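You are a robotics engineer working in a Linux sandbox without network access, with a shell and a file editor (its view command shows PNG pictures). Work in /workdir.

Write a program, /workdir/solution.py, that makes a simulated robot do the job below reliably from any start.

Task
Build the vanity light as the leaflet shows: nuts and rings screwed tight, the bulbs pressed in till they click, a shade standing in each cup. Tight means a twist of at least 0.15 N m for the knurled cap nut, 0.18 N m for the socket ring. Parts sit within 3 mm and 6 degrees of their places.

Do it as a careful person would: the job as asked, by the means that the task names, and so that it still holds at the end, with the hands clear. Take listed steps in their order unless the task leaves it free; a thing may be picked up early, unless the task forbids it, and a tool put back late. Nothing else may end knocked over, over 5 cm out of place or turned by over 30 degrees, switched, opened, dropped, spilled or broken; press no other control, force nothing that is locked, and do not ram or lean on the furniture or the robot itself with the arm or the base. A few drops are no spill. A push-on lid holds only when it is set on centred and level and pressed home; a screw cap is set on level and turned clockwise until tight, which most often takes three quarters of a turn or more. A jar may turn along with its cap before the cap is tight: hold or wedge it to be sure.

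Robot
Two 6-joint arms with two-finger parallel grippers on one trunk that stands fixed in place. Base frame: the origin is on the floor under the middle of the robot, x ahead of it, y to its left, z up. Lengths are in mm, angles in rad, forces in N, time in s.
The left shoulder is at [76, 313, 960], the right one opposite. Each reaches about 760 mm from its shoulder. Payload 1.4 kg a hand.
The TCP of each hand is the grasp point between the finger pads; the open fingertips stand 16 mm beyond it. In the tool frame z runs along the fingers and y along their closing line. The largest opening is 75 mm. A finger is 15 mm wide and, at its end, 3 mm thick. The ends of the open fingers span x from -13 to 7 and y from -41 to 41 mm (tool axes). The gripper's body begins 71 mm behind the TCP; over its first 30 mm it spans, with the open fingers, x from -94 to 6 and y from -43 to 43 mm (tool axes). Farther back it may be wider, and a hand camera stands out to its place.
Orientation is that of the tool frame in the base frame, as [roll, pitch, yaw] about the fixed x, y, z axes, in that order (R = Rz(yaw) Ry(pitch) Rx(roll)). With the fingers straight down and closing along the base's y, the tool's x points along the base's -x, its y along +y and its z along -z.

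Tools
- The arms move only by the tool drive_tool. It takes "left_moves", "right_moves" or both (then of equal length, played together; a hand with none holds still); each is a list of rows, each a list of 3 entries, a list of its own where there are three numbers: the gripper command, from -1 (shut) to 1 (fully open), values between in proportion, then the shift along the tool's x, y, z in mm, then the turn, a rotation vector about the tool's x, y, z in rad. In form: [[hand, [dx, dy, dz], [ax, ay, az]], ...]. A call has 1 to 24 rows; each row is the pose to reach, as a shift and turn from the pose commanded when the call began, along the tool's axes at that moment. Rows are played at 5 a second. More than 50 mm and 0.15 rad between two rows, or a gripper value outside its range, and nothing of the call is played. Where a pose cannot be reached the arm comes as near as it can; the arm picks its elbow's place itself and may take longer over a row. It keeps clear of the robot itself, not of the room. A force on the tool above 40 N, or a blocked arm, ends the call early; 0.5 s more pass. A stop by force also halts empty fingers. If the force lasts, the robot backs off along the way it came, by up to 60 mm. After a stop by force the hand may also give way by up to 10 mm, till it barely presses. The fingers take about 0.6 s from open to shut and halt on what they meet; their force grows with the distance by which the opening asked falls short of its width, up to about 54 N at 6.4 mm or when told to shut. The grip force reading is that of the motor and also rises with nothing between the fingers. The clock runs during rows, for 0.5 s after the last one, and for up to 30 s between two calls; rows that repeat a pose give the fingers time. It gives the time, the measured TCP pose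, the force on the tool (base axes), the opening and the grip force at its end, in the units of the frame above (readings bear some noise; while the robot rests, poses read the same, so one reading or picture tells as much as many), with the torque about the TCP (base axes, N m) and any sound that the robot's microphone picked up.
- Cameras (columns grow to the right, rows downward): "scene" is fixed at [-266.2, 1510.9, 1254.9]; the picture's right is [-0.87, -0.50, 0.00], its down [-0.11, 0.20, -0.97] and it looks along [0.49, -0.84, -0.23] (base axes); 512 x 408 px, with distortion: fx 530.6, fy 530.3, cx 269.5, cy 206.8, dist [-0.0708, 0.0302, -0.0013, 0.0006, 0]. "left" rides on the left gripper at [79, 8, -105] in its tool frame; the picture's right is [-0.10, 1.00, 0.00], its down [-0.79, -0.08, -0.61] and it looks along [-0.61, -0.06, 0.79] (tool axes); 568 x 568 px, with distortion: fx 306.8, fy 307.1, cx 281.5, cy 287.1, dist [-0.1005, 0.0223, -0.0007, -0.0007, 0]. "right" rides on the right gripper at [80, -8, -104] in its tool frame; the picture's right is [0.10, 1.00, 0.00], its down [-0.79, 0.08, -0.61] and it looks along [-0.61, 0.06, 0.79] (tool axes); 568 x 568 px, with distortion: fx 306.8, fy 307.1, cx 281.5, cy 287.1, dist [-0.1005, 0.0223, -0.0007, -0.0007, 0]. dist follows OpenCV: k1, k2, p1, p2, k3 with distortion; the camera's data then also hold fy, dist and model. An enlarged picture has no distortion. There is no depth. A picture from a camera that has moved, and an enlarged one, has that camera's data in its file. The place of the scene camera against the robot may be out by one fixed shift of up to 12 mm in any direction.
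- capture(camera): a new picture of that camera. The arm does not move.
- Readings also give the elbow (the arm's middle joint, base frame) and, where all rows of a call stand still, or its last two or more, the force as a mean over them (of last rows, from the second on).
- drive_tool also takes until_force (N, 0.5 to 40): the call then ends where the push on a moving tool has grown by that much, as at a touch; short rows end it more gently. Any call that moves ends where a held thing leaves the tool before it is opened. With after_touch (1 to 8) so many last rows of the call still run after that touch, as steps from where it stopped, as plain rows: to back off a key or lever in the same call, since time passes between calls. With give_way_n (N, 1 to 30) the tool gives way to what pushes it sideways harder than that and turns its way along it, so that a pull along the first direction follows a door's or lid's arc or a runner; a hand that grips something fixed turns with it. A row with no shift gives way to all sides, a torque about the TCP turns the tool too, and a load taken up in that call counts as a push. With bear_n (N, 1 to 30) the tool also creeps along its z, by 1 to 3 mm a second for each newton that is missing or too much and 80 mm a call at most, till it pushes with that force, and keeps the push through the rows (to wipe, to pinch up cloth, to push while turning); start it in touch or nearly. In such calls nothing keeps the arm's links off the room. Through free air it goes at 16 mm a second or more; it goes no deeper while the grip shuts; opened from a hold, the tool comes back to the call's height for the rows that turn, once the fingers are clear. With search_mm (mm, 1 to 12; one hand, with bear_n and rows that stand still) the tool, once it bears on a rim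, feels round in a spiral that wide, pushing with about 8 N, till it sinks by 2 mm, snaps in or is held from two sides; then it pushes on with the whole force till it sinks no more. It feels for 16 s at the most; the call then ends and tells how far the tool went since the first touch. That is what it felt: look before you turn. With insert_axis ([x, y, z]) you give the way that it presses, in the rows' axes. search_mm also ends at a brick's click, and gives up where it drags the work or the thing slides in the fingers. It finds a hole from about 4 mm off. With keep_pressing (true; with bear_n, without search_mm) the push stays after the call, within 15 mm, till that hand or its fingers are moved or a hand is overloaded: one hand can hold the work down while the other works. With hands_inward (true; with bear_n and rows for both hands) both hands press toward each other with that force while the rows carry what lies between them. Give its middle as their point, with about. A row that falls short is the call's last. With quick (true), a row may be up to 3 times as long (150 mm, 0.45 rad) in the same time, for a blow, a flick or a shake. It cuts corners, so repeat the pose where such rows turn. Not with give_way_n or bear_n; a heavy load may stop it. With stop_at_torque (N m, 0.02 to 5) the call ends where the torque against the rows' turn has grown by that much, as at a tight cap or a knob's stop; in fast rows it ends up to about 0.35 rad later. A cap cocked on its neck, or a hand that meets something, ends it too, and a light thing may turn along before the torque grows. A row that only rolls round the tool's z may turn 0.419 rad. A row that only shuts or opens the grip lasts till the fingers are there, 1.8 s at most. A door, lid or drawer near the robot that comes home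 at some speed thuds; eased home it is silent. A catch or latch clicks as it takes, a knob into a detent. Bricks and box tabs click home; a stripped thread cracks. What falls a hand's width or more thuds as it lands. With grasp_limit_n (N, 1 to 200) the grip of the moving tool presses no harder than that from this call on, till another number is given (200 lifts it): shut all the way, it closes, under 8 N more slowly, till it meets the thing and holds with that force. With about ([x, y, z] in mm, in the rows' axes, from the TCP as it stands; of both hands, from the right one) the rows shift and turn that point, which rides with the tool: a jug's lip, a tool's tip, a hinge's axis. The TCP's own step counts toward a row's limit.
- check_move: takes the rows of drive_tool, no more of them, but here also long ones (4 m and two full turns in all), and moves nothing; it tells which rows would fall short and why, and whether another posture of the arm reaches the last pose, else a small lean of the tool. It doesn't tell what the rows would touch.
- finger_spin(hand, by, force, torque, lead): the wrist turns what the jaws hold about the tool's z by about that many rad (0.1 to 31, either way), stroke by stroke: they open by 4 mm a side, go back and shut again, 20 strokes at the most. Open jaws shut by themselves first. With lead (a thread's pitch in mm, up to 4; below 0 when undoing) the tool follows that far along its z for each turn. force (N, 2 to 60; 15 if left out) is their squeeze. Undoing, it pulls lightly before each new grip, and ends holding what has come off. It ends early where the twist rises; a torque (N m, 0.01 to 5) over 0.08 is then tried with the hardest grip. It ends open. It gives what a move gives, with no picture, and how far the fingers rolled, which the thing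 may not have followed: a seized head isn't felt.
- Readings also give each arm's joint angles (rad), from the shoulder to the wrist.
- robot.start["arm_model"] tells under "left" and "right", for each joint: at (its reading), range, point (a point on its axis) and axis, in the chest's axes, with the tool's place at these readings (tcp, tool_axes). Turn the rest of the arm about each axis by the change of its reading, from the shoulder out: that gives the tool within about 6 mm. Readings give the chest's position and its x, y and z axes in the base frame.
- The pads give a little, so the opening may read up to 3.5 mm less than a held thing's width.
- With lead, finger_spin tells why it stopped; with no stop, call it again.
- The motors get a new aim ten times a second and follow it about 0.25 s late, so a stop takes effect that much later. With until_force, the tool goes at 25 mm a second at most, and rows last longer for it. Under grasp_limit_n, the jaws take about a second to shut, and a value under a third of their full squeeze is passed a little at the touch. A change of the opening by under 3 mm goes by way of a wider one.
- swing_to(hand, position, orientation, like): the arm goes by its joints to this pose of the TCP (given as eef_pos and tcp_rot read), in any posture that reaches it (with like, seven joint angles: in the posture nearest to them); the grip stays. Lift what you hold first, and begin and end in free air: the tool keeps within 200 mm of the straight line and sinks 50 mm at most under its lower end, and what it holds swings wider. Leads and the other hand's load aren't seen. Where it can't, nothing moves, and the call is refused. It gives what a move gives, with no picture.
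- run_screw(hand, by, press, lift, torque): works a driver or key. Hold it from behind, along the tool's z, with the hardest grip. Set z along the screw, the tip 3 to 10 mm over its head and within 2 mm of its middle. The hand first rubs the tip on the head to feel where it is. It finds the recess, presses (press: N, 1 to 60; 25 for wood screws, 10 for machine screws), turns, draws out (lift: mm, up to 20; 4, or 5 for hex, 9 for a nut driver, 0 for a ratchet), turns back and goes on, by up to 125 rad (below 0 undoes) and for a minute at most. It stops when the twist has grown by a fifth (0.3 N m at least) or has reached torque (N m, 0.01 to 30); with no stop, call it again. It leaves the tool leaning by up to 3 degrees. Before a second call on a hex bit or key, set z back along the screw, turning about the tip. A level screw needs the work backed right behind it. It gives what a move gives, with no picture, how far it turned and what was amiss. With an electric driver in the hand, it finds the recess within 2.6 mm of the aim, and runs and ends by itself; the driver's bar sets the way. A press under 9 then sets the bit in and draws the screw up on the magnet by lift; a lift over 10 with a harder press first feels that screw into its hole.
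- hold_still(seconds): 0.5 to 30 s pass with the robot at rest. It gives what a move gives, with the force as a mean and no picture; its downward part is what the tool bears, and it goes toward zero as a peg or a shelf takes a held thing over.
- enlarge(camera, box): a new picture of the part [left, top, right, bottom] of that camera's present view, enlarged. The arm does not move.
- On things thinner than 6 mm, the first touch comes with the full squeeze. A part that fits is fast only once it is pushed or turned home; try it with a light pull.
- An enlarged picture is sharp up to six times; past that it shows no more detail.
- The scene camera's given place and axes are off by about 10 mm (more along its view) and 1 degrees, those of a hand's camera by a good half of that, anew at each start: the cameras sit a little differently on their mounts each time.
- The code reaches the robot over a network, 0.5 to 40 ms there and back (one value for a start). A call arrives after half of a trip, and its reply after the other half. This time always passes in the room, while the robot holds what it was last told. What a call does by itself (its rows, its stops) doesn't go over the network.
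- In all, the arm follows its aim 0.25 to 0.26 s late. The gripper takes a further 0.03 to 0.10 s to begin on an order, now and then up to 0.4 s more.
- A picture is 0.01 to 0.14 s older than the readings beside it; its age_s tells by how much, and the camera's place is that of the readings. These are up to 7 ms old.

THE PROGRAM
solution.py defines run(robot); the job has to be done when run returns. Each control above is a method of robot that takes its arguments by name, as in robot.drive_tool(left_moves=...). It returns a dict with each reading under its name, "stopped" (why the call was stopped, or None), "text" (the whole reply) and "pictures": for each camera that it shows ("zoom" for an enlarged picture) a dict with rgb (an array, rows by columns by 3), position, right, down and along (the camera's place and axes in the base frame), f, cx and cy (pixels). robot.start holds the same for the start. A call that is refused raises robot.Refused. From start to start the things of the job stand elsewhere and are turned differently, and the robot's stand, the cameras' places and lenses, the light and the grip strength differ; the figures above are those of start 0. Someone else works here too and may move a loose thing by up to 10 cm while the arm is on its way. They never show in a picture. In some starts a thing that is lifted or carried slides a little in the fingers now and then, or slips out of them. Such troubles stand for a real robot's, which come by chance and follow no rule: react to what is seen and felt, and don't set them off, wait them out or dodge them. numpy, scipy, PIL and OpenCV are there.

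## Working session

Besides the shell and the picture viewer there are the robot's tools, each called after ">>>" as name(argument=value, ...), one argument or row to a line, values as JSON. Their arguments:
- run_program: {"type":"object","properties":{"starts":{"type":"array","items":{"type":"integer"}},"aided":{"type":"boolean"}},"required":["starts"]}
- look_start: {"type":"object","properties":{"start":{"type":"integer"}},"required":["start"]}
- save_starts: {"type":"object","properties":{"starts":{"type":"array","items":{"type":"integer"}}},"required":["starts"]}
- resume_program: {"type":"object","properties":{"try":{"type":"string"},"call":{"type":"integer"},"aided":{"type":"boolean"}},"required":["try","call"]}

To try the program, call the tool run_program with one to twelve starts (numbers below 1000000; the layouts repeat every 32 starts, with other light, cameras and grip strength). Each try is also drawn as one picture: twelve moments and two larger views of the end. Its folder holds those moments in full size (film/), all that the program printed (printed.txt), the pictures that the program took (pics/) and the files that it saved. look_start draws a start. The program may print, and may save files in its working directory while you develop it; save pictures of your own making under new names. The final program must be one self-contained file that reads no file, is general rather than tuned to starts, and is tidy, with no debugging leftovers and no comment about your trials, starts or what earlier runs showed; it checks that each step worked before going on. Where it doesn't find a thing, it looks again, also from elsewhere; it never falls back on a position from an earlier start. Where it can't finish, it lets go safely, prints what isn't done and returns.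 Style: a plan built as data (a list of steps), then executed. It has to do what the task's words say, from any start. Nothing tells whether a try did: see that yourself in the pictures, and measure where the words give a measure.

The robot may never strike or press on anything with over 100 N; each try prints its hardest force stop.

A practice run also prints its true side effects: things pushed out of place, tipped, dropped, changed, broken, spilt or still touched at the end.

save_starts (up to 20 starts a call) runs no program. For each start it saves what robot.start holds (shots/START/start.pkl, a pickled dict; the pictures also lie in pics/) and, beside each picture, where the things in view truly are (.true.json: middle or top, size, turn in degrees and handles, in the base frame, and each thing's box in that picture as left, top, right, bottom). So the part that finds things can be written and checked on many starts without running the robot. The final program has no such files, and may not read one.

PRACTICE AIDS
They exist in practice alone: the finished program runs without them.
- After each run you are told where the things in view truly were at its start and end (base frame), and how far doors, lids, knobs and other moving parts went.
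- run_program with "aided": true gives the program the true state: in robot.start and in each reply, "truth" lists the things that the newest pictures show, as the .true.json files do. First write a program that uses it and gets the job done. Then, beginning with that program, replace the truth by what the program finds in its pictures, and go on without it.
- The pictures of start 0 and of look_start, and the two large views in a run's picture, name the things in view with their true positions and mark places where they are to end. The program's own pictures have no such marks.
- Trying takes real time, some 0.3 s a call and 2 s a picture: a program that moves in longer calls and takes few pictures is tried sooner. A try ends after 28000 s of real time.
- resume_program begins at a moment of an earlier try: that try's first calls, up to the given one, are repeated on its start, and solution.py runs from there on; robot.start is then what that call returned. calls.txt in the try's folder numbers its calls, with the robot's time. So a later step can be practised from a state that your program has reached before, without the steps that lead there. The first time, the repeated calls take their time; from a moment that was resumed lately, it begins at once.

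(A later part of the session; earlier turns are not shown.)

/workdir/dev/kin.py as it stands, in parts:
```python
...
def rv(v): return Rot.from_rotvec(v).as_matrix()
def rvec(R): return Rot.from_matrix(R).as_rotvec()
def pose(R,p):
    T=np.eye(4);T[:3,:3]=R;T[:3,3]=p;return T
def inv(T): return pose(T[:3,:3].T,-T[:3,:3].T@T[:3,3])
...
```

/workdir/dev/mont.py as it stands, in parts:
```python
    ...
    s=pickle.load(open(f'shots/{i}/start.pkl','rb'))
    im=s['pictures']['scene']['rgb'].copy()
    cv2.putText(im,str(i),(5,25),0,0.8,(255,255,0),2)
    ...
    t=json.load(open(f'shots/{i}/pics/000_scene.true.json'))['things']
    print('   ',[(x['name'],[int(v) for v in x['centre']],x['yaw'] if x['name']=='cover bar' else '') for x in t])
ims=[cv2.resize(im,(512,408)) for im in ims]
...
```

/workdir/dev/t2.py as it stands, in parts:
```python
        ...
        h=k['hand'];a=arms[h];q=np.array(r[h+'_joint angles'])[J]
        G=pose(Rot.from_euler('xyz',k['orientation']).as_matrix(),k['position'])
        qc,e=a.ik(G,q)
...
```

View /workdir/view/m.png

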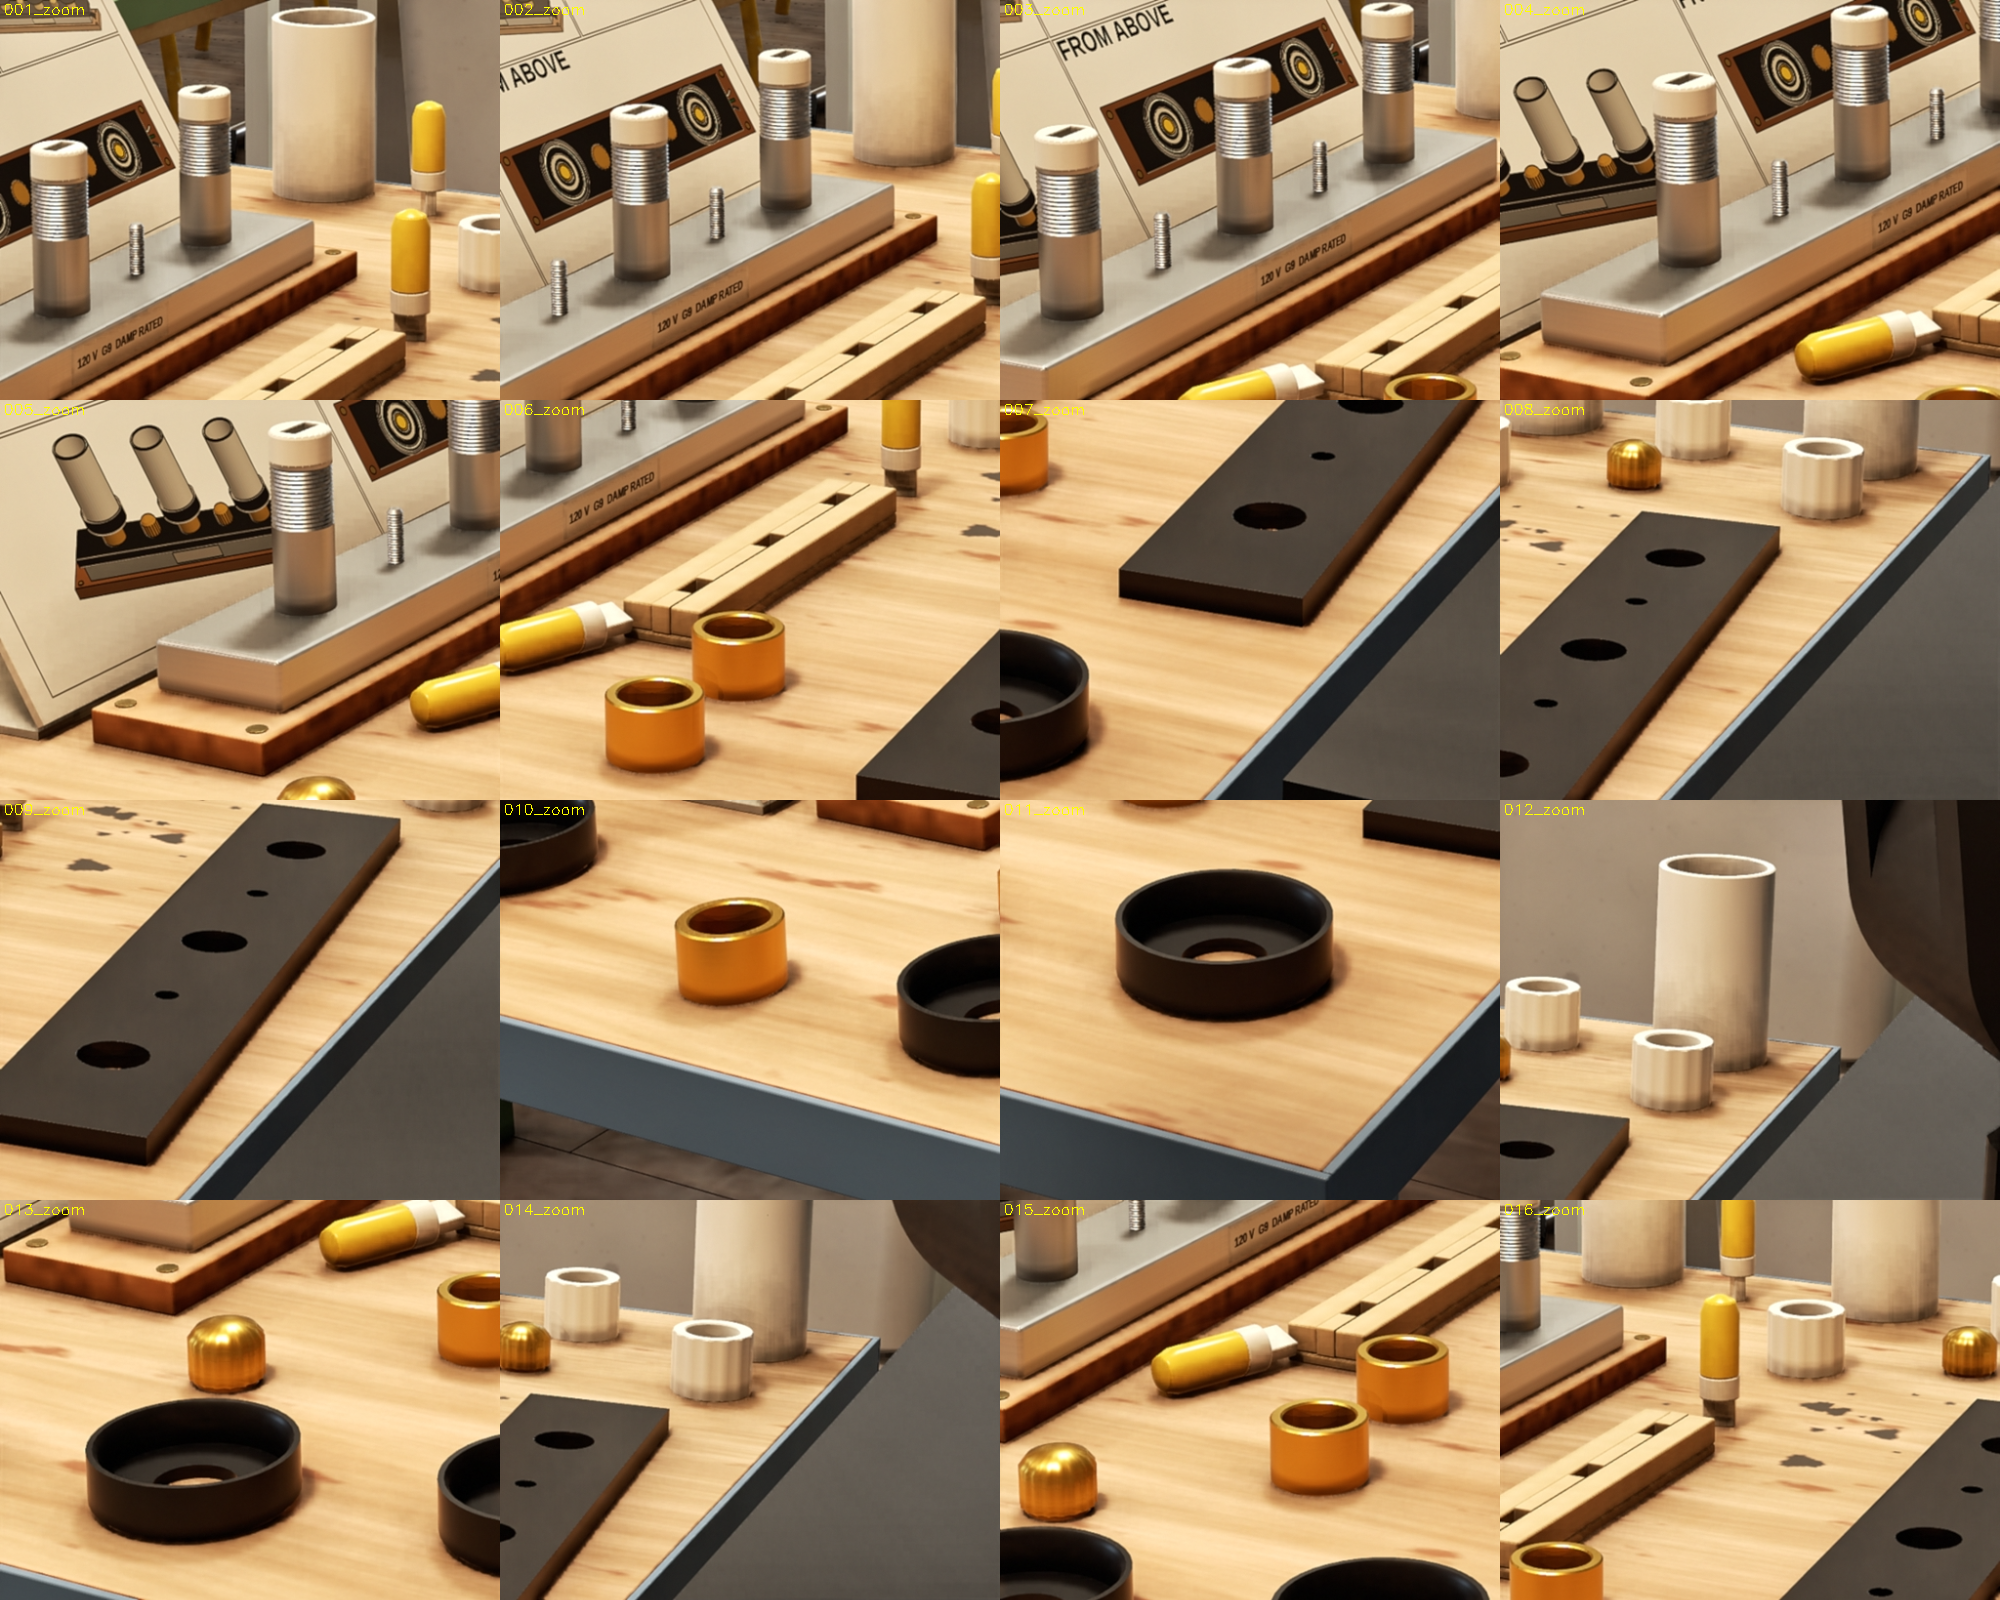

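```bash
cd /workdir; cat > dev/vis0.py <<'E'
import numpy as np, cv2
from kin import *
class View:
    def __init__(s,p):
        s.rgb=p['rgb'];s.f=np.array([p['f'],p.get('fy',p['f'])]);s.c=np.array([p['cx'],p['cy']])
        s.dist=np.array(p.get('dist',np.zeros(5)),float)
        s.T=pose(Rot.from_matrix(np.c_[p['right'],p['down'],p['along']]).as_matrix(),p['position'])
        s.img=cv2.GaussianBlur(s.rgb.astype(np.float32),(0,0),0.8)
    def project(s,X):
        xy=X[...,:2]/np.maximum(X[...,2:],1);x,y=xy[...,0],xy[...,1];r2=np.minimum(x*x+y*y,3);k1,k2,p1,p2,_=s.dist
        g=1+r2*(k1+k2*r2)
        return np.stack([x*g+2*p1*x*y+p2*(r2+2*x*x),y*g+p1*(r2+2*y*y)+2*p2*x*y],-1)*s.f+s.c
    def ray(s,u):
        K=np.array([[s.f[0],0,s.c[0]],[0,s.f[1],s.c[1]],[0,0,1]])
        xy=cv2.undistortPointsIter(np.array(u,float).reshape(-1,1,2),K,s.dist,None,None,(3,30,1e-9))[:,0]
        return np.c_[xy,np.ones(len(xy))]
def ap(T,X): return X@T[:3,:3].T+T[:3,3]
def twist(v): return pose(rv(v[3:]),v[:3])
class Shape:
    """tubes (x,y,ri,ro,z0,z1), boxes (lo,hi), circles (x,y,z,r), walls (x,y,r,z,nr,nz), lines"""
    def __init__(s): s.tubes=[];s.boxes=[];s.P=[];s.D=[];s.walls=[];s.tag=[];s.wtag=[]
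    def circle(s,r,z,x=0,y=0,n=32,tag=''):
        a=(np.arange(n)+.5)*2*np.pi/n
        s.P.append(np.c_[x+r*np.cos(a),y+r*np.sin(a),np.full(n,z)]);s.D.append(np.c_[-np.sin(a),np.cos(a),0*a]);s.tag+=[tag]*n
    def line(s,a,b,n,tag=''):
        a,b=np.array(a,float),np.array(b,float);t=(np.arange(n)+.5)/n
        s.P.append(a+t[:,None]*(b-a));s.D.append(np.tile((b-a)/np.linalg.norm(b-a),(n,1)));s.tag+=[tag]*n
    def wall(s,r,z0,z1,x=0,y=0,n=6,tag=''):
        for z in z0+(z1-z0)*(np.arange(n)+.5)/n: s.walls.append((x,y,r,z,1,0));s.wtag.append(tag)
    def dome(s,r,z0,h,n=8,tag=''):
        for a in (np.arange(n)+.5)/n*1.45:
            s.walls.append((0,0,r*np.cos(a),z0+h*np.sin(a),h*np.cos(a),r*np.sin(a)));s.wtag.append(tag)
    def box(s,lo,hi,ns,bottom=True,tag=''):
        s.boxes.append((np.array(lo,float),np.array(hi,float)));c=[lo,hi]
        for ax in range(3):
            for i in (0,1):
                for j in (0,1):
                    a=np.zeros(3);u,v=[k for k in range(3) if k!=ax];a[u]=c[i][u];a[v]=c[j][v];b=a.copy();a[ax]=lo[ax];b[ax]=hi[ax]
                    if ax<2 and j==0 and not bottom: continue
                    s.line(a,b,ns[ax],tag+'%d%d%d'%(ax,i,j))
    def edges(s,C):
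        P=list(s.P);D=list(s.D);ok=[np.ones(len(s.tag),bool)]
        if s.walls:
            x,y,r,z,nr,nz=np.array(s.walls,float).T;rho=np.hypot(C[0]-x,C[1]-y);ph=np.arctan2(C[1]-y,C[0]-x)
            c=(r-nz*(C[2]-z)/nr)/rho
            for sg in (1,-1):
                a=ph+sg*np.arccos(np.clip(c,-1,1));X=np.c_[x+r*np.cos(a),y+r*np.sin(a),z];N=np.c_[nr*np.cos(a),nr*np.sin(a),nz]
                d=np.cross(N,X-C);P.append(X);D.append(d/np.linalg.norm(d,axis=1)[:,None]);ok.append(np.abs(c)<1)
        return np.vstack(P),np.vstack(D),np.concatenate(ok)
    def tags(s): return np.array(s.tag+s.wtag*2)
    def hides(s,X,C,m=0.35):
        d=C-X;hid=np.zeros(len(X),bool);d=np.where(np.abs(d)<1e-9,1e-9,d)
        for lo,hi in s.boxes:
            t0=(lo+m-X)/d;t1=(hi-m-X)/d
            a=np.maximum(np.minimum(t0,t1).max(1),0);b=np.minimum(np.maximum(t0,t1).min(1),1);hid|=a<b
        for x,y,ri,ro,z0,z1 in s.tubes:
            t0=(z0+m-X[:,2])/d[:,2];t1=(z1-m-X[:,2])/d[:,2];a=np.maximum(np.minimum(t0,t1),0);b=np.minimum(np.maximum(t0,t1),1)
            p=X[:,:2]-[x,y];e=d[:,:2];tc=np.clip(-(p*e).sum(1)/(e*e).sum(1),a,b)
            R=lambda t:np.linalg.norm(p+t[:,None]*e,axis=1)
            hid|=(a<b)&(R(tc)<ro-m)&(np.maximum(R(a),R(b))>ri+m)
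        return hid
DIM=dict(sl_ro=15,sl_ri=11.5,sl_h=20,cu_ro=29,cu_ri=27,cu_h=16,cu_f=3,cu_rh=11,ri_ro=16.3,ri_ri=10.5,ri_h=26,nu_r=11.4,nu_z=12,nu_d=7,
 sh_ro=24.5,sh_ri=21,sh_h=85,bu_a=6.8,bu_b=3,bu_z1=11,bu_rc=8,bu_z2=20,bu_r=7.5,bu_z3=46,bu_d=7,
 ba_l=165,ba_w=28,ba_h=9,ba_r=11,ba_rs=4,pitch=100,bo_l=175,bo_w=33,bo_h=12,pa_l=155,pa_w=23,pa_h=28,so_r=10,so_h=88,ca_r=10,ca_z=78,st_r=2.5,st_h=49,slot_l=7,slot_w=3.3,
 ra_l=80,ra_w=15,ra_h=13,ra_p=50,ra_a=7,ra_b=3.3)
def make(n,d):
    s=Shape()
    def tube(ri,ro,h,n=32):
        s.tubes.append((0,0,ri,ro,0,h));s.circle(ro,h,n=n,tag='top');s.circle(ri,h,n=n,tag='in');s.circle(ro,0,n=n,tag='foot');s.wall(ro,0,h,n=10,tag='wall')
    if n=='sleeve': tube(d['sl_ri'],d['sl_ro'],d['sl_h'])
    if n=='ring': tube(d['ri_ri'],d['ri_ro'],d['ri_h'])
    if n=='shade': tube(d['sh_ri'],d['sh_ro'],d['sh_h'])
    if n=='cup':
        tube(d['cu_ri'],d['cu_ro'],d['cu_h']);s.tubes.append((0,0,d['cu_rh'],d['cu_ro'],0,d['cu_f']));s.circle(d['cu_rh'],d['cu_f'],tag='hole');s.circle(d['cu_rh'],0,tag='holeb')
    if n=='nut':
        s.tubes.append((0,0,-1,d['nu_r'],0,d['nu_z']));s.circle(d['nu_r'],0,tag='foot');s.wall(d['nu_r'],0,d['nu_z'],tag='wall');s.dome(d['nu_r'],d['nu_z'],d['nu_d'],n=14,tag='dome')
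    if n=='bulb':
        s.box([-d['bu_a'],-d['bu_b'],0],[d['bu_a'],d['bu_b'],d['bu_z1']],(4,2,5),tag='t')
        s.tubes+=[(0,0,-1,d['bu_rc'],d['bu_z1'],d['bu_z2']),(0,0,-1,d['bu_r'],d['bu_z2'],d['bu_z3'])]
        s.circle(d['bu_rc'],d['bu_z1'],n=20,tag='c0');s.circle(d['bu_r'],d['bu_z2'],n=20,tag='c1');s.wall(d['bu_rc'],d['bu_z1'],d['bu_z2'],n=4,tag='wc');s.wall(d['bu_r'],d['bu_z2'],d['bu_z3'],n=10,tag='wall');s.dome(d['bu_r'],d['bu_z3'],d['bu_d'],tag='dome')
    if n=='bar':
        s.box([-d['ba_l'],-d['ba_w'],0],[d['ba_l'],d['ba_w'],d['ba_h']],(50,12,2),tag='b')
        for k in (-1,0,1): s.circle(d['ba_r'],d['ba_h'],x=k*d['pitch'],tag='hole')
        for k in (-.5,.5): s.circle(d['ba_rs'],d['ba_h'],x=k*d['pitch'],n=16,tag='small')
    if n=='rack':
        s.box([-d['ra_l'],-d['ra_w'],0],[d['ra_l'],d['ra_w'],d['ra_h']],(30,8,3),tag='b')
    if n=='base':
        s.box([-d['bo_l'],-d['bo_w'],0],[d['bo_l'],d['bo_w'],d['bo_h']],(50,12,3),tag='board')
        s.box([-d['pa_l'],-d['pa_w'],d['bo_h']],[d['pa_l'],d['pa_w'],d['pa_h']],(50,10,3),tag='pan')
        for k in (-1,0,1):
            x=k*d['pitch'];s.tubes.append((x,0,-1,d['so_r'],d['pa_h'],d['so_h']))
            s.wall(d['so_r'],d['pa_h'],d['ca_z']-22,x=x,n=8,tag='stem');s.wall(d['ca_r'],d['ca_z'],d['so_h'],x=x,n=4,tag='cap');s.circle(d['ca_r'],d['so_h'],x=x,tag='top');s.circle(d['so_r'],d['pa_h'],x=x,tag='root')
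            a,b,z=d['slot_l'],d['slot_w'],d['so_h']
            for g in (-1,1): s.line([x-a,g*b,z],[x+a,g*b,z],5,'slotl');s.line([x+g*a,-b,z],[x+g*a,b,z],2,'slots')
        for k in (-.5,.5):
            x=k*d['pitch'];s.tubes.append((x,0,-1,d['st_r'],d['pa_h'],d['st_h']));s.wall(d['st_r'],d['pa_h'],d['st_h'],x=x,tag='stud');s.circle(d['st_r']*.8,d['st_h'],x=x,n=8,tag='studtop')
    return s
NAMES={'cover bar':'bar','stem sleeve':'sleeve','shade cup':'cup','opal shade':'shade','knurled cap nut':'nut','socket ring':'ring','capsule bulb':'bulb'}
def visible(v,Tc,objs,i,shapes):
    n,T=objs[i];Tco=inv(Tc)@T;C=inv(Tco)[:3,3];P,D,ok=shapes[n].edges(C)
    u=v.project(ap(Tco,P));Z=ap(Tco,P)[:,2];ok&=(u>4).all(1)&(u<np.array(v.rgb.shape[1::-1])-5).all(1)&(Z>20)
    if not ok.any(): return ok,u,u
    W=ap(T,P)
    for m,To in objs: Ti=inv(To);ok&=~shapes[m].hides(ap(Ti,W),ap(Ti,Tc[:3,3]))
    t=v.project(ap(Tco,P+0.05*D))-u;t/=np.linalg.norm(t,axis=1)[:,None]+1e-12
    return ok,u,np.c_[-t[:,1],t[:,0]]
def search(v,u,n,L):
    o=np.arange(-L-1,L+1.01,.5,dtype=np.float32);t=np.c_[-n[:,1],n[:,0]]
    prof=sum(cv2.remap(v.img,*[np.float32(u[:,k,None]+a*t[:,k,None]+o*n[:,k,None]) for k in (0,1)],cv2.INTER_LINEAR,borderMode=cv2.BORDER_REPLICATE) for a in (-1,0,1))/3
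    g=np.linalg.norm(prof[:,2:]-prof[:,:-2],axis=2);o=o[2:-2];gm=g[:,1:-1]
    pk=(gm>=g[:,:-2])&(gm>g[:,2:]);sc=pk*gm/(gm+15)*np.exp(-.5*(o/(L*.6))**2);j=sc.argmax(1);i=np.arange(len(u))
    a,b,c=g[i,j],g[i,j+1],g[i,j+2];off=o[j]+.25*(a-c)/np.minimum(a-2*b+c,-1e-6)
    return off,np.where(sc[i,j]>0,b,0)
def draw(v,Tc,objs,shapes,k=1):
    im=cv2.resize(v.rgb,None,fx=k,fy=k,interpolation=cv2.INTER_CUBIC)
    for i in range(len(objs)):
        ok,u,n=visible(v,Tc,objs,i,shapes)
        for p in u[ok]: cv2.circle(im,tuple(np.int32(((p+.5)*k-.5)*16)),20,(0,255,0) if objs[i][0]!='base' else (0,120,255),-1,cv2.LINE_AA,4)
    return im
def truth_objs(tr):
    o=[]
    for t in tr:
        if t['tilt']>20: continue
        o.append([NAMES[t['name']],pose(rv([0,0,np.radians(t['yaw'])]),[*t['centre'][:2],740])])
    return o
E
cat > dev/g1.py <<'E'
import pickle,sys
sys.path.insert(0,'dev')
from vis0 import *
from scipy.optimize import least_squares
np.set_printoptions(precision=2,suppress=True,linewidth=160)
shapes={n:make(n,DIM) for n in list(NAMES.values())+['base','rack']}
def field(v,sig):
    im=cv2.GaussianBlur(v.rgb.astype(np.float32),(0,0),sig);gx=cv2.Sobel(im,-1,1,0)/8*sig;gy=cv2.Sobel(im,-1,0,1)/8*sig
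    a,b,c=(gx*gx).sum(2),(gx*gy).sum(2),(gy*gy).sum(2);return np.dstack([a-c,2*b])/(a+c+100)[...,None]
def shift(v,u,n,R,step,sig):
    F=field(v,sig);d=np.mgrid[-R:R+1:step,-R:R+1:step].reshape(2,-1).T;w=np.c_[n[:,0]**2-n[:,1]**2,2*n[:,0]*n[:,1]]
    U=np.int32(np.round(u[None]+d[:,None]));x=np.clip(U[...,0],0,F.shape[1]-1);y=np.clip(U[...,1],0,F.shape[0]-1)
    s=(F[y,x]*w).sum(2).mean(1);return d[s.argmax()],s.max()
out={}
for st in (2,8,15,14):
    start,log=pickle.load(open(f'runs/006_start{st}/log.pkl','rb'))
    print([ (t['name'],t['tilt'],t['size']) for t in start['truth'] if t['tilt']])
    objs=truth_objs(start['truth']);v=View(start['pictures']['scene']);Tc=v.T.copy();views=[View(p) for _,_,p in log]
    U=[visible(v,Tc,objs,i,shapes) for i in range(len(objs))];u=np.vstack([a[1][a[0]] for a in U]);n=np.vstack([a[2][a[0]] for a in U])
    d,s=shift(v,u,n,24,1,1.0);print(st,d,s);Tc=Tc@twist([0,0,0,d[1]/v.f[0],-d[0]/v.f[0],0])
    for L,vs in [(4,[v]),(3,[v]),(2,[v]),(2,[v]),(6,views),(4,views),(3,views)]:
        M=[]
        for w in vs:
            for i,(nm,T) in enumerate(objs):
                ok,u,n=visible(w,Tc,objs,i,shapes)
                if ok.sum()<3: continue
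                off,g=search(w,u[ok],n[ok],L);P=shapes[nm].edges(ap(inv(T),Tc[:3,3]))[0][ok]
                M.append((w,ap(T,P),u[ok]+off[:,None]*n[ok],n[ok]*(g/(g+15))[:,None]))
        f=lambda x:np.concatenate([((w.project(ap(inv(Tc@twist(x)),X))-u)*n).sum(1) for w,X,u,n in M])
        r=least_squares(f,np.zeros(6),loss='cauchy',f_scale=L/3,x_scale=[1,1,1,1e-3,1e-3,1e-3]);Tc=Tc@twist(r.x)
    D=inv(v.T)@Tc;print(D[:3,3],np.degrees(rvec(D[:3,:3])),np.median(np.abs(r.fun)))
    out[st]=(Tc,objs)
    bar=objs[0][1];ob=objs+[['base',pose(bar[:3,:3],bar[:3,3]+[235,0,0])]]
    ims=[draw(w,Tc,ob,shapes) for w in views[:16]]
    cv2.imwrite(f'view/g{st}.png',np.vstack([np.hstack(ims[r*4:r*4+4]) for r in range(4)])[...,::-1])
pickle.dump(out,open('dev/g1.pkl','wb'))
E
time python3 dev/g1.py
```

```text
[]
2 [0 3] 0.4254563963692316
[ 6.45  2.35 13.55] [ 0.36 -0.48  0.38] 0.44607257680510937
[('capsule bulb', 90, [16.0, 16.0, 53.0])]
8 [-6 -7] 0.4806348025445902
[  0.68   5.42 -11.98] [-0.45  0.59  0.01] 0.4293289833291547
[('capsule bulb', 63, [16.0, 16.0, 53.0])]
15 [ -6 -11] 0.5317786987754178
[ 1.44 15.79 -4.11] [-0.26  0.62  0.7 ] 0.5235624018982077
[]
14 [ 4 -8] 0.4368390453020644
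[ 1.35 13.3  -9.11] [-0.01 -0.65 -0.01] 0.46385945652284966
real	0m8.436s
user	0m11.151s
sys	0m0.670s
```

View /workdir/view/g15.png

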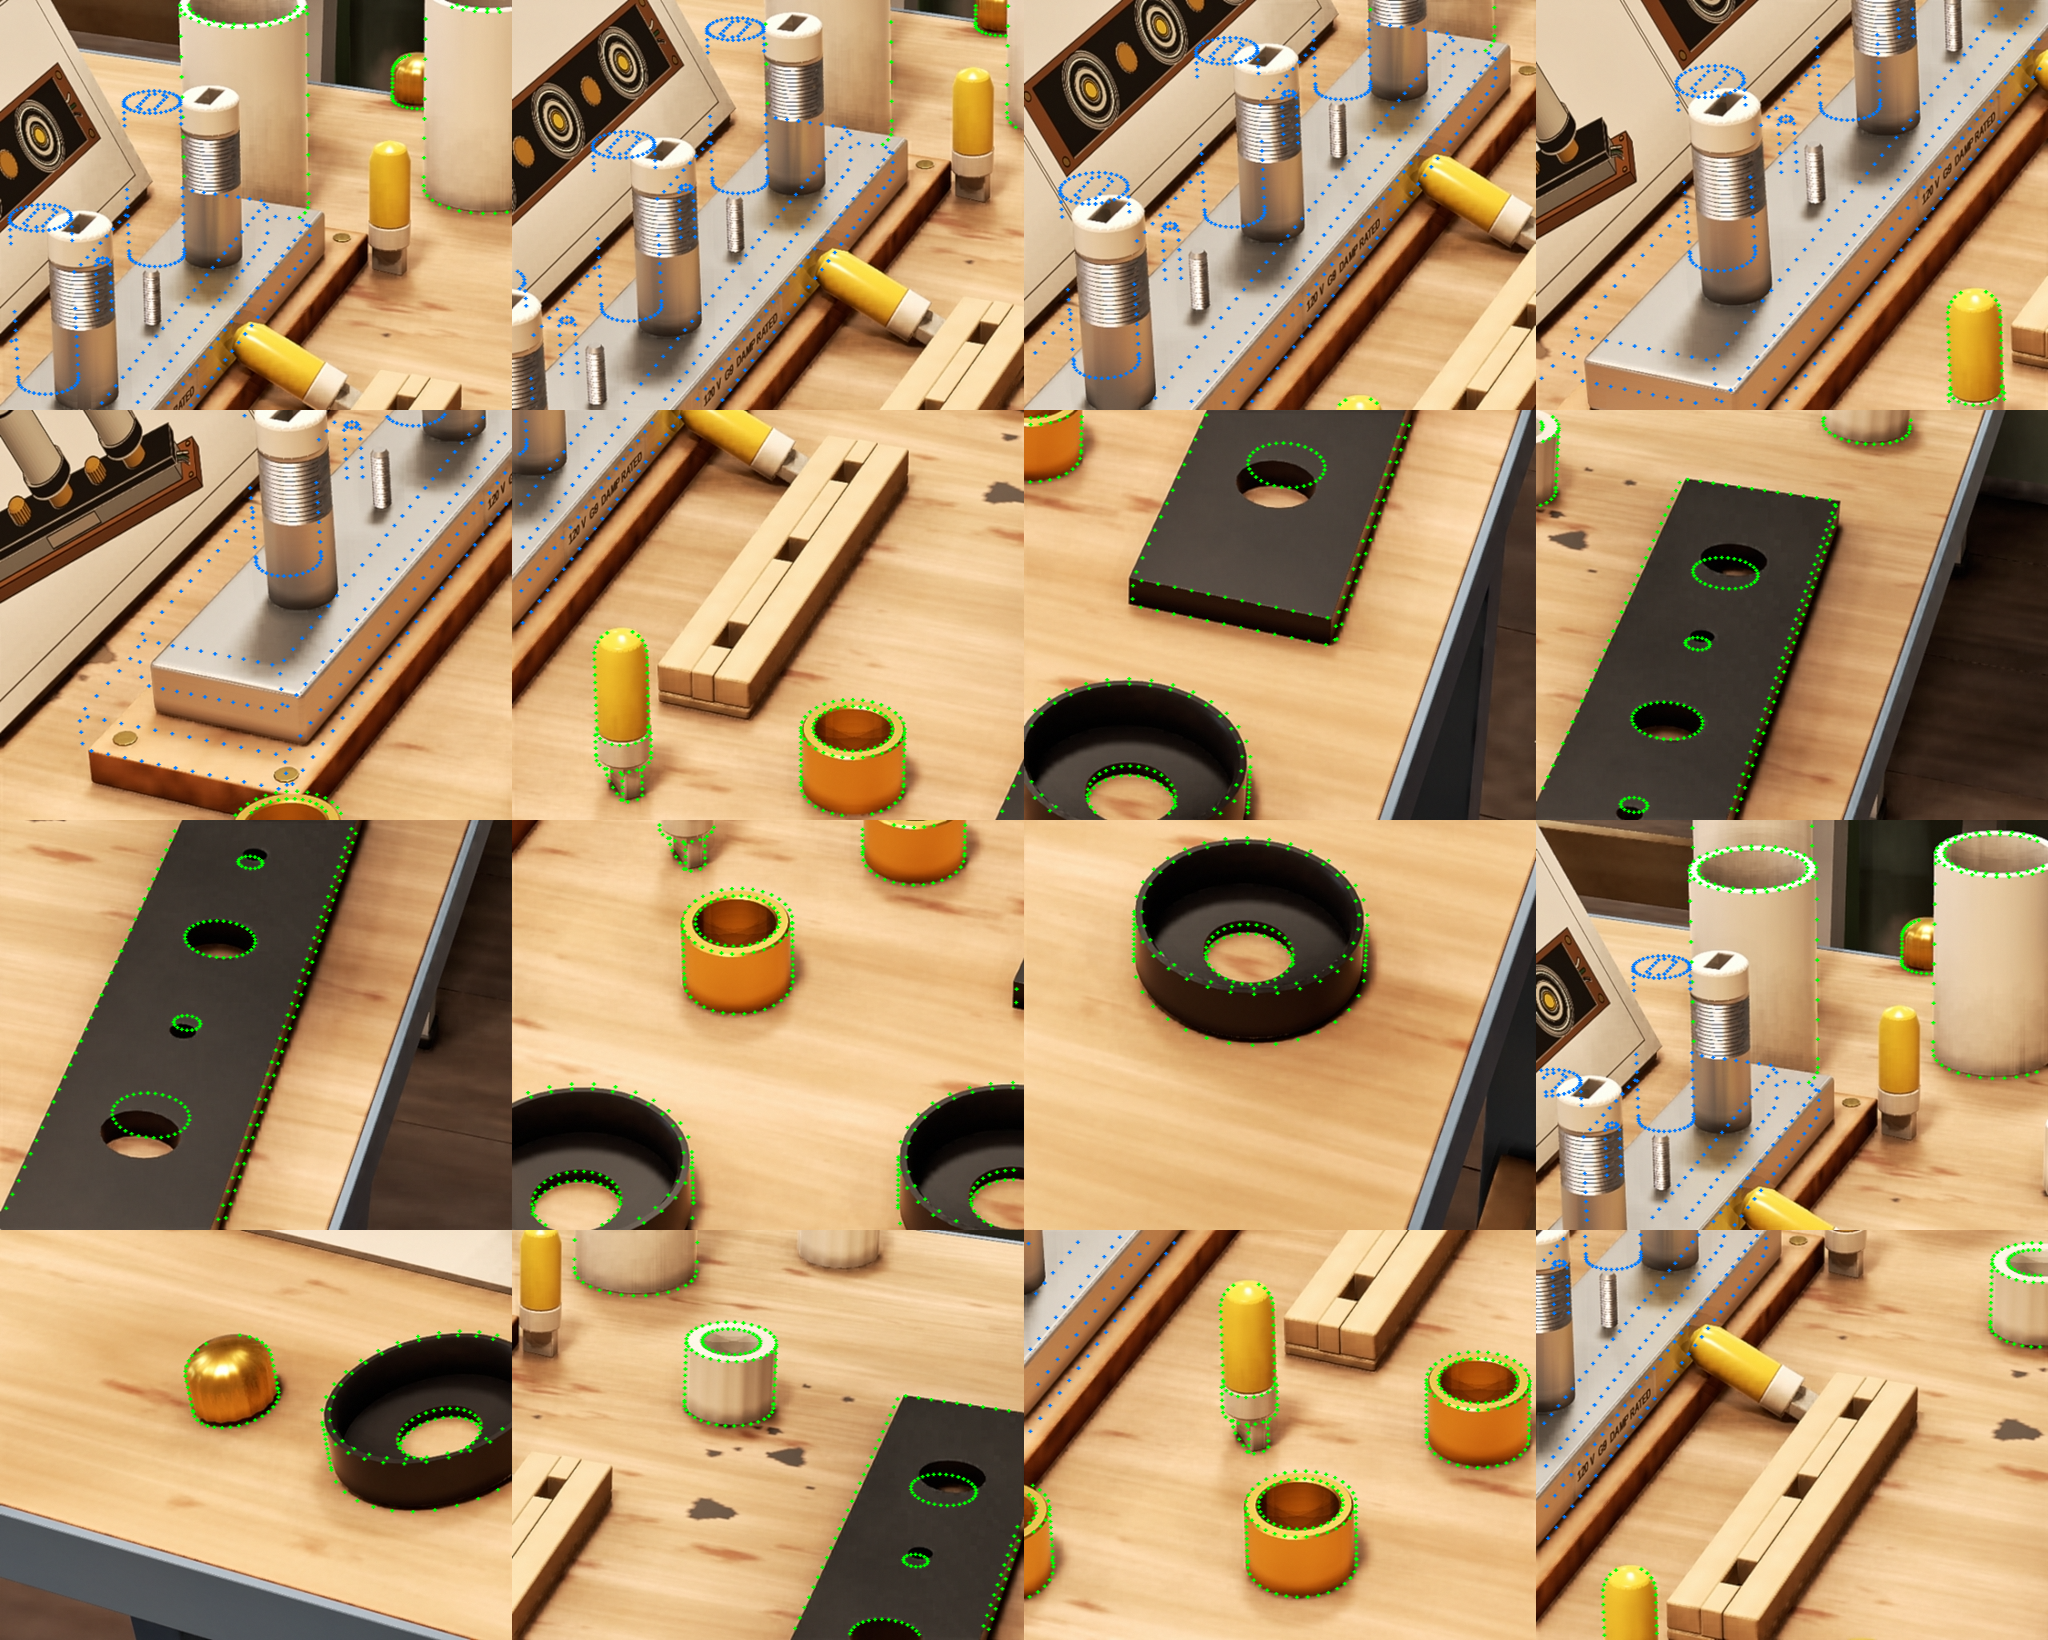

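```bash
cd /workdir; cat > dev/g2.py <<'E'
import pickle,sys
sys.path.insert(0,'dev')
from vis0 import *
np.set_printoptions(precision=2,suppress=True,linewidth=160)
g1=pickle.load(open('dev/g1.pkl','rb'))
Tc,objs=g1[15]
start,log=pickle.load(open(f'runs/006_start15/log.pkl','rb'));views=[View(p) for _,_,p in log]
def onz(v,u,z):
    d=Tc[:3,:3]@v.ray([u])[0];return Tc[:3,3]+d*(z-Tc[2,3])/d[2]
def height(v,u,X):
    d=Tc[:3,:3]@v.ray([u])[0];t=((X-Tc[:3,3])[:2]@d[:2])/(d[:2]@d[:2]);return (Tc[:3,3]+t*d)
v=views[4];a=onz(v,(92,373),740);h=height(v,(90,340),a);print('board',a,h)
z=h[2];b=onz(v,(157,303),z);h2=height(v,(153,252),b);print('pan',b,h2,onz(v,(297,287),h2[2]))
zp=h2[2];v=views[3];c=onz(v,(1736-1536,287),zp);print('root',c,height(v,(1722-1536,108),c),onz(v,(1889-1536,122),zp));c=onz(v,(1817-1536,203),zp);print('stud',c,height(v,(1814-1536,148),c))
v=views[0];print('far',onz(v,(366,234),z),onz(v,(324,213),zp),onz(v,(213,254),zp))
v=views[5];a=onz(v,(748-512,718-410),740);print('rack',a,height(v,(748-512,680-410),a),onz(v,(659-512,704-410),740));zr=height(v,(748-512,680-410),a)[2];print(onz(v,(908-512,449-410),zr),onz(v,(732-512,635-410),zr),onz(v,(792-512,549-410),zr),onz(v,(846-512,471-410),zr))
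print(objs[0][1])
E
python3 dev/g2.py
```

```text
board [573.46 202.05 740.  ] [573.08 201.79 751.41]
pan [564.28 178.67 751.41] [564.04 178.52 769.1 ] [516.46 180.29 769.1 ]
root [540.76 129.51 769.1 ] [541.09 129.69 830.4 ] [540.02  19.91 769.1 ]
stud [539.48  76.03 769.1 ] [539.45  76.02 788.98]
far [ 507.13 -161.7   751.41] [ 515.56 -138.78  769.1 ] [541.26 -92.72 769.1 ]
rack [435.92  96.57 740.  ] [435.83  96.54 753.61] [464.14  98.77 740.  ]
[435.47 -57.87 753.61] [449.43  74.56 753.61] [449.86  19.28 753.61] [450.42 -35.85 753.61]
[[  0.03   1.     0.   323.  ]
 [ -1.     0.03  -0.    12.  ]
 [ -0.     0.     1.   740.  ]
 [  0.     0.     0.     1.  ]]
```

```bash
cd /workdir; cat > dev/g3.py <<'E'
import pickle,sys
sys.path.insert(0,'dev')
from vis0 import *
np.set_printoptions(precision=2,suppress=True,linewidth=160)
exec(open('dev/g1.py').read().split('def field')[1].join(['def field','']).split('out={}')[0])
D=dict(DIM);D.update(pitch=110,bo_l=182,bo_w=33,bo_h=12,pa_l=159,pa_w=24,pa_h=29,so_h=90,ca_z=80,st_h=49,ra_l=77.5,ra_w=14,ra_h=14)
mk=lambda D:{n:make(n,D) for n in list(NAMES.values())+['base','rack']}
shapes=mk(D);g1=pickle.load(open('dev/g1.pkl','rb'));S=[]
for st,(Tc,objs) in g1.items():
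    start,log=pickle.load(open(f'runs/006_start{st}/log.pkl','rb'));views=[View(p) for _,_,p in log];v=View(start['pictures']['scene'])
    bar=objs[0][1];F=field(v,1.0)
    for nm,dx in (('base',218),('rack',127)):
        best=(-1,)
        for yaw in np.radians(np.arange(-96,-83,1.)):
            T=pose(rv([0,0,yaw]),bar[:3,3]+[dx,0,0]);ok,_,_=visible(v,Tc,objs+[[nm,T]],len(objs),shapes);P,Dd,_=shapes[nm].edges(ap(inv(T),Tc[:3,3]));W=ap(T,P[ok]);Dw=Dd[ok]@T[:3,:3].T
            t=v.project(ap(inv(Tc),W+Dw*.05))-v.project(ap(inv(Tc),W));t/=np.linalg.norm(t,axis=1)[:,None];w=np.c_[t[:,1]**2-t[:,0]**2,-2*t[:,0]*t[:,1]]
            d=np.mgrid[-24:25:1.5,-24:25:1.5,0:1].reshape(3,-1).T
            U=np.int32(np.round(v.project(ap(inv(Tc),W[None]+d[:,None]))));s=(F[np.clip(U[...,1],0,407),np.clip(U[...,0],0,511)]*w).sum(2).mean(1)
            if s.max()>best[0]: best=(s.max(),pose(T[:3,:3],T[:3,3]+d[s.argmax()]))
        print(st,nm,best[0],best[1][:3,3],np.degrees(rvec(best[1][:3,:3])[2]),bar[:3,3]);objs.append([nm,best[1]])
    S.append(dict(st=st,Tc=Tc,objs=objs,views=views,T0=[T.copy() for _,T in objs]))
keys=list(D);D0=dict(D)
for L in (8,6,5,4,3,3,2.5,2.5):
    shapes=mk(D);sh1={k:mk({**D,k:D[k]+.01}) for k in keys}
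    N=len(keys)+sum(6+3*len(s['objs']) for s in S);H=np.zeros((N,N));b=np.zeros(N);o=len(keys);res={}
    for s in S:
        Tc=s['Tc'];s['o']=o
        for i,(nm,T) in enumerate(s['objs']):
            C=ap(inv(T),Tc[:3,3]);P=shapes[nm].edges(C)[0];dP={j:sh1[k][nm].edges(C)[0]-P for j,k in enumerate(keys)};dP={j:d for j,d in dP.items() if np.abs(d).max()>1e-9}
            for w in s['views']:
                ok,u,n=visible(w,Tc,s['objs'],i,shapes)
                if ok.sum()<3: continue
                u,n=u[ok],n[ok];off,g=search(w,u,n,L);wt=(g/(g+15))**2/(1+(off/(L/3))**2)
                f=lambda Tc,T,P:((w.project(ap(inv(Tc)@T,P[ok]))-u)*n).sum(1)
                Jm=[f(Tc,T,P+d)/.01 for d in dP.values()]+[f(Tc@twist(e*1e-5),T,P)/1e-5 for e in np.eye(6)]+[f(Tc,T@twist(np.eye(6)[k]*1e-5),P)/1e-5 for k in (0,1,5)]
                Jm=np.array(Jm).T;ix=list(dP)+list(range(o,o+6))+list(range(o+6+3*i,o+9+3*i))
                H[np.ix_(ix,ix)]+=Jm.T@(Jm*wt[:,None]);b[ix]+=Jm.T@(wt*off)
                for t,a in zip(shapes[nm].tags()[ok],off): res.setdefault(nm+':'+t,[]).append(a)
            e=inv(T)@s['T0'][i];e=[e[0,3],e[1,3],rvec(e[:3,:3])[2]];sg=np.array([.3,.3,.01]) if nm not in('base','rack') else np.array([20,20,.1]);ix=np.arange(o+6+3*i,o+9+3*i)
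            H[ix,ix]+=10/sg**2;b[ix]+=10*np.array(e)/sg**2
        o+=6+3*len(s['objs'])
    for j,k in enumerate(keys): H[j,j]+=1;b[j]+=D0[k]-D[k]
    x=np.linalg.solve(H,b)
    for j,k in enumerate(keys): D[k]+=x[j]
    for s in S:
        o=s['o'];s['Tc']=s['Tc']@twist(x[o:o+6])
        for i,ob in enumerate(s['objs']): d=x[o+6+3*i:o+9+3*i];ob[1]=ob[1]@twist([d[0],d[1],0,0,0,d[2]])
print({k:round(float(v),2) for k,v in D.items()})
print({k:round(float(np.median(np.abs(v))),1) for k,v in res.items()})
shapes=mk(D)
for s in S:
    print(s['st'],[(n,T[:3,3].round(1),np.degrees(rvec(T[:3,:3])[2]).round(1)) for n,T in s['objs'] if n in('bar','base','rack')])
    ims=[draw(w,s['Tc'],s['objs'],shapes) for w in s['views'][:16]]
    cv2.imwrite(f"view/g{s['st']}.png",np.vstack([np.hstack(ims[r*4:r*4+4]) for r in range(4)])[...,::-1])
pickle.dump((D,{s['st']:(s['Tc'],s['objs']) for s in S}),open('dev/g3.pkl','wb'))
E
export OMP_NUM_THREADS=1; time python3 dev/g3.py
```

```text
2 base 0.5951914779918098 [542.5 -84.  740. ] -89.99999999999999 [311. -72. 740.]
2 rack 0.7634003839418293 [451.5 -81.  740. ] -89.99999999999999 [311. -72. 740.]
8 base 0.5086545671596232 [540.  -28.5 740. ] -89.99999999999999 [319. -30. 740.]
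8 rack 0.7541908547252839 [453.5 -33.  740. ] -89.99999999999999 [319. -30. 740.]
15 base 0.5190434589083428 [542.5  16.5 740. ] -89.99999999999999 [323.  12. 740.]
15 rack 0.7430266993719115 [451.5  21.  740. ] -89.99999999999999 [323.  12. 740.]
14 base 0.44816414343154626 [640.5 -27.  740. ] -91.00000000000001 [424.  -3. 740.]
14 rack 0.5864812373085817 [551.  -25.5 740. ] -89.0 [424.  -3. 740.]
{'sl_ro': 14.88, 'sl_ri': 11.26, 'sl_h': 19.64, 'cu_ro': 28.35, 'cu_ri': 28.41, 'cu_h': 15.84, 'cu_f': 3.83, 'cu_rh': 11.31, 'ri_ro': 16.15, 'ri_ri': 10.83, 'ri_h': 25.61, 'nu_r': 11.38, 'nu_z': 12.41, 'nu_d': 6.9, 'sh_ro': 24.54, 'sh_ri': 20.81, 'sh_h': 84.59, 'bu_a': 6.32, 'bu_b': 2.17, 'bu_z1': 12.27, 'bu_rc': 7.86, 'bu_z2': 20.97, 'bu_r': 7.64, 'bu_z3': 45.9, 'bu_d': 7.43, 'ba_l': 165.05, 'ba_w': 27.93, 'ba_h': 8.8, 'ba_r': 11.19, 'ba_rs': 3.82, 'pitch': 110.16, 'bo_l': 181.97, 'bo_w': 34.01, 'bo_h': 11.3, 'pa_l': 159.69, 'pa_w': 24.45, 'pa_h': 29.11, 'so_r': 10.4, 'so_h': 91.41, 'ca_r': 10.49, 'ca_z': 80.0, 'st_r': 2.83, 'st_h': 49.47, 'slot_l': 6.05, 'slot_w': 2.68, 'ra_l': 77.99, 'ra_w': 14.92, 'ra_h': 12.73, 'ra_p': 50.0, 'ra_a': 7.0, 'ra_b': 3.3}
{'bar:b000': 0.5, 'bar:b001': 0.1, 'bar:b011': 0.1, 'bar:b100': 0.1, 'bar:b101': 0.2, 'bar:b200': 0.2, 'bar:b201': 0.2, 'bar:hole': 0.2, 'bar:small': 0.2, 'bar:b111': 0.2, 'bar:b210': 0.2, 'sleeve:top': 0.6, 'sleeve:in': 0.8, 'sleeve:foot': 0.7, 'sleeve:wall': 0.3, 'cup:top': 0.3, 'cup:in': 0.2, 'cup:foot': 1.0, 'cup:wall': 0.4, 'cup:hole': 0.3, 'cup:holeb': 0.3, 'shade:foot': 0.9, 'shade:wall': 0.4, 'shade:top': 0.5, 'shade:in': 0.4, 'nut:foot': 1.0, 'nut:wall': 0.3, 'nut:dome': 0.4, 'ring:top': 0.6, 'ring:in': 0.4, 'ring:wall': 0.6, 'ring:foot': 0.9, 'bulb:t000': 0.4, 'bulb:t100': 0.5, 'bulb:t200': 0.5, 'bulb:t201': 0.2, 'bulb:t210':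 0.4, 'bulb:c0': 0.5, 'bulb:c1': 0.3, 'bulb:wc': 0.5, 'bulb:wall': 0.3, 'bulb:dome': 0.6, 'bulb:t110': 0.3, 'base:board000': 0.3, 'base:board001': 0.2, 'base:board111': 0.5, 'base:board210': 0.5, 'base:pan000': 1.5, 'base:pan001': 0.3, 'base:pan011': 0.4, 'base:pan111': 0.5, 'base:pan210': 0.5, 'base:top': 0.6, 'base:slotl': 1.7, 'base:slots': 1.5, 'base:root': 0.7, 'base:studtop': 0.8, 'base:stem': 0.2, 'base:cap': 0.3, 'base:stud': 0.3, 'base:pan101': 0.6, 'base:board011': 0.5, 'base:board101': 0.6, 'base:board201': 1.1, 'base:pan100': 0.4, 'base:pan200': 0.4, 'base:pan201': 0.3, 'base:board100': 0.1, 'base:board200': 1.2, 'rack:b011': 0.3, 'rack:b111': 0.4, 'rack:b201': 0.3, 'rack:b000': 1.7, 'rack:b001': 0.2, 'rack:b100': 0.5, 'rack:b101': 0.6, 'rack:b200': 1.6, 'rack:b210': 0.5, 'bulb:t211': 0.5, 'bar:b211': 0.3, 'bar:b110': 0.2, 'bulb:t010': 0.4, 'base:board110': 0.3, 'base:pan110': 1.6, 'base:pan211': 0.5, 'rack:b110': 0.2, 'rack:b211': 0.9}
2 [('bar', array([310.8, -71.9, 740. ]), np.float64(-89.7)), ('base', array([540.7, -81.4, 740. ]), np.float64(-90.0)), ('rack', array([450.8, -81.9, 740. ]), np.float64(-89.9))]
8 [('bar', array([319.3, -29.9, 740. ]), np.float64(-85.6)), ('base', array([540.4, -30.2, 740. ]), np.float64(-89.9)), ('rack', array([450.9, -31.8, 740. ]), np.float64(-89.8))]
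15 [('bar', array([322.9,  11.9, 740. ]), np.float64(-88.5)), ('base', array([540.5,  19.2, 740. ]), np.float64(-89.9)), ('rack', array([450.5,  18.7, 740. ]), np.float64(-89.9))]
14 [('bar', array([423.6,  -2.8, 740. ]), np.float64(-90.4)), ('base', array([640.2, -29.7, 740. ]), np.float64(-90.0)), ('rack', array([551.2, -28.5, 740. ]), np.float64(-89.8))]
real	0m22.087s
user	0m21.201s
sys	0m0.872s
```

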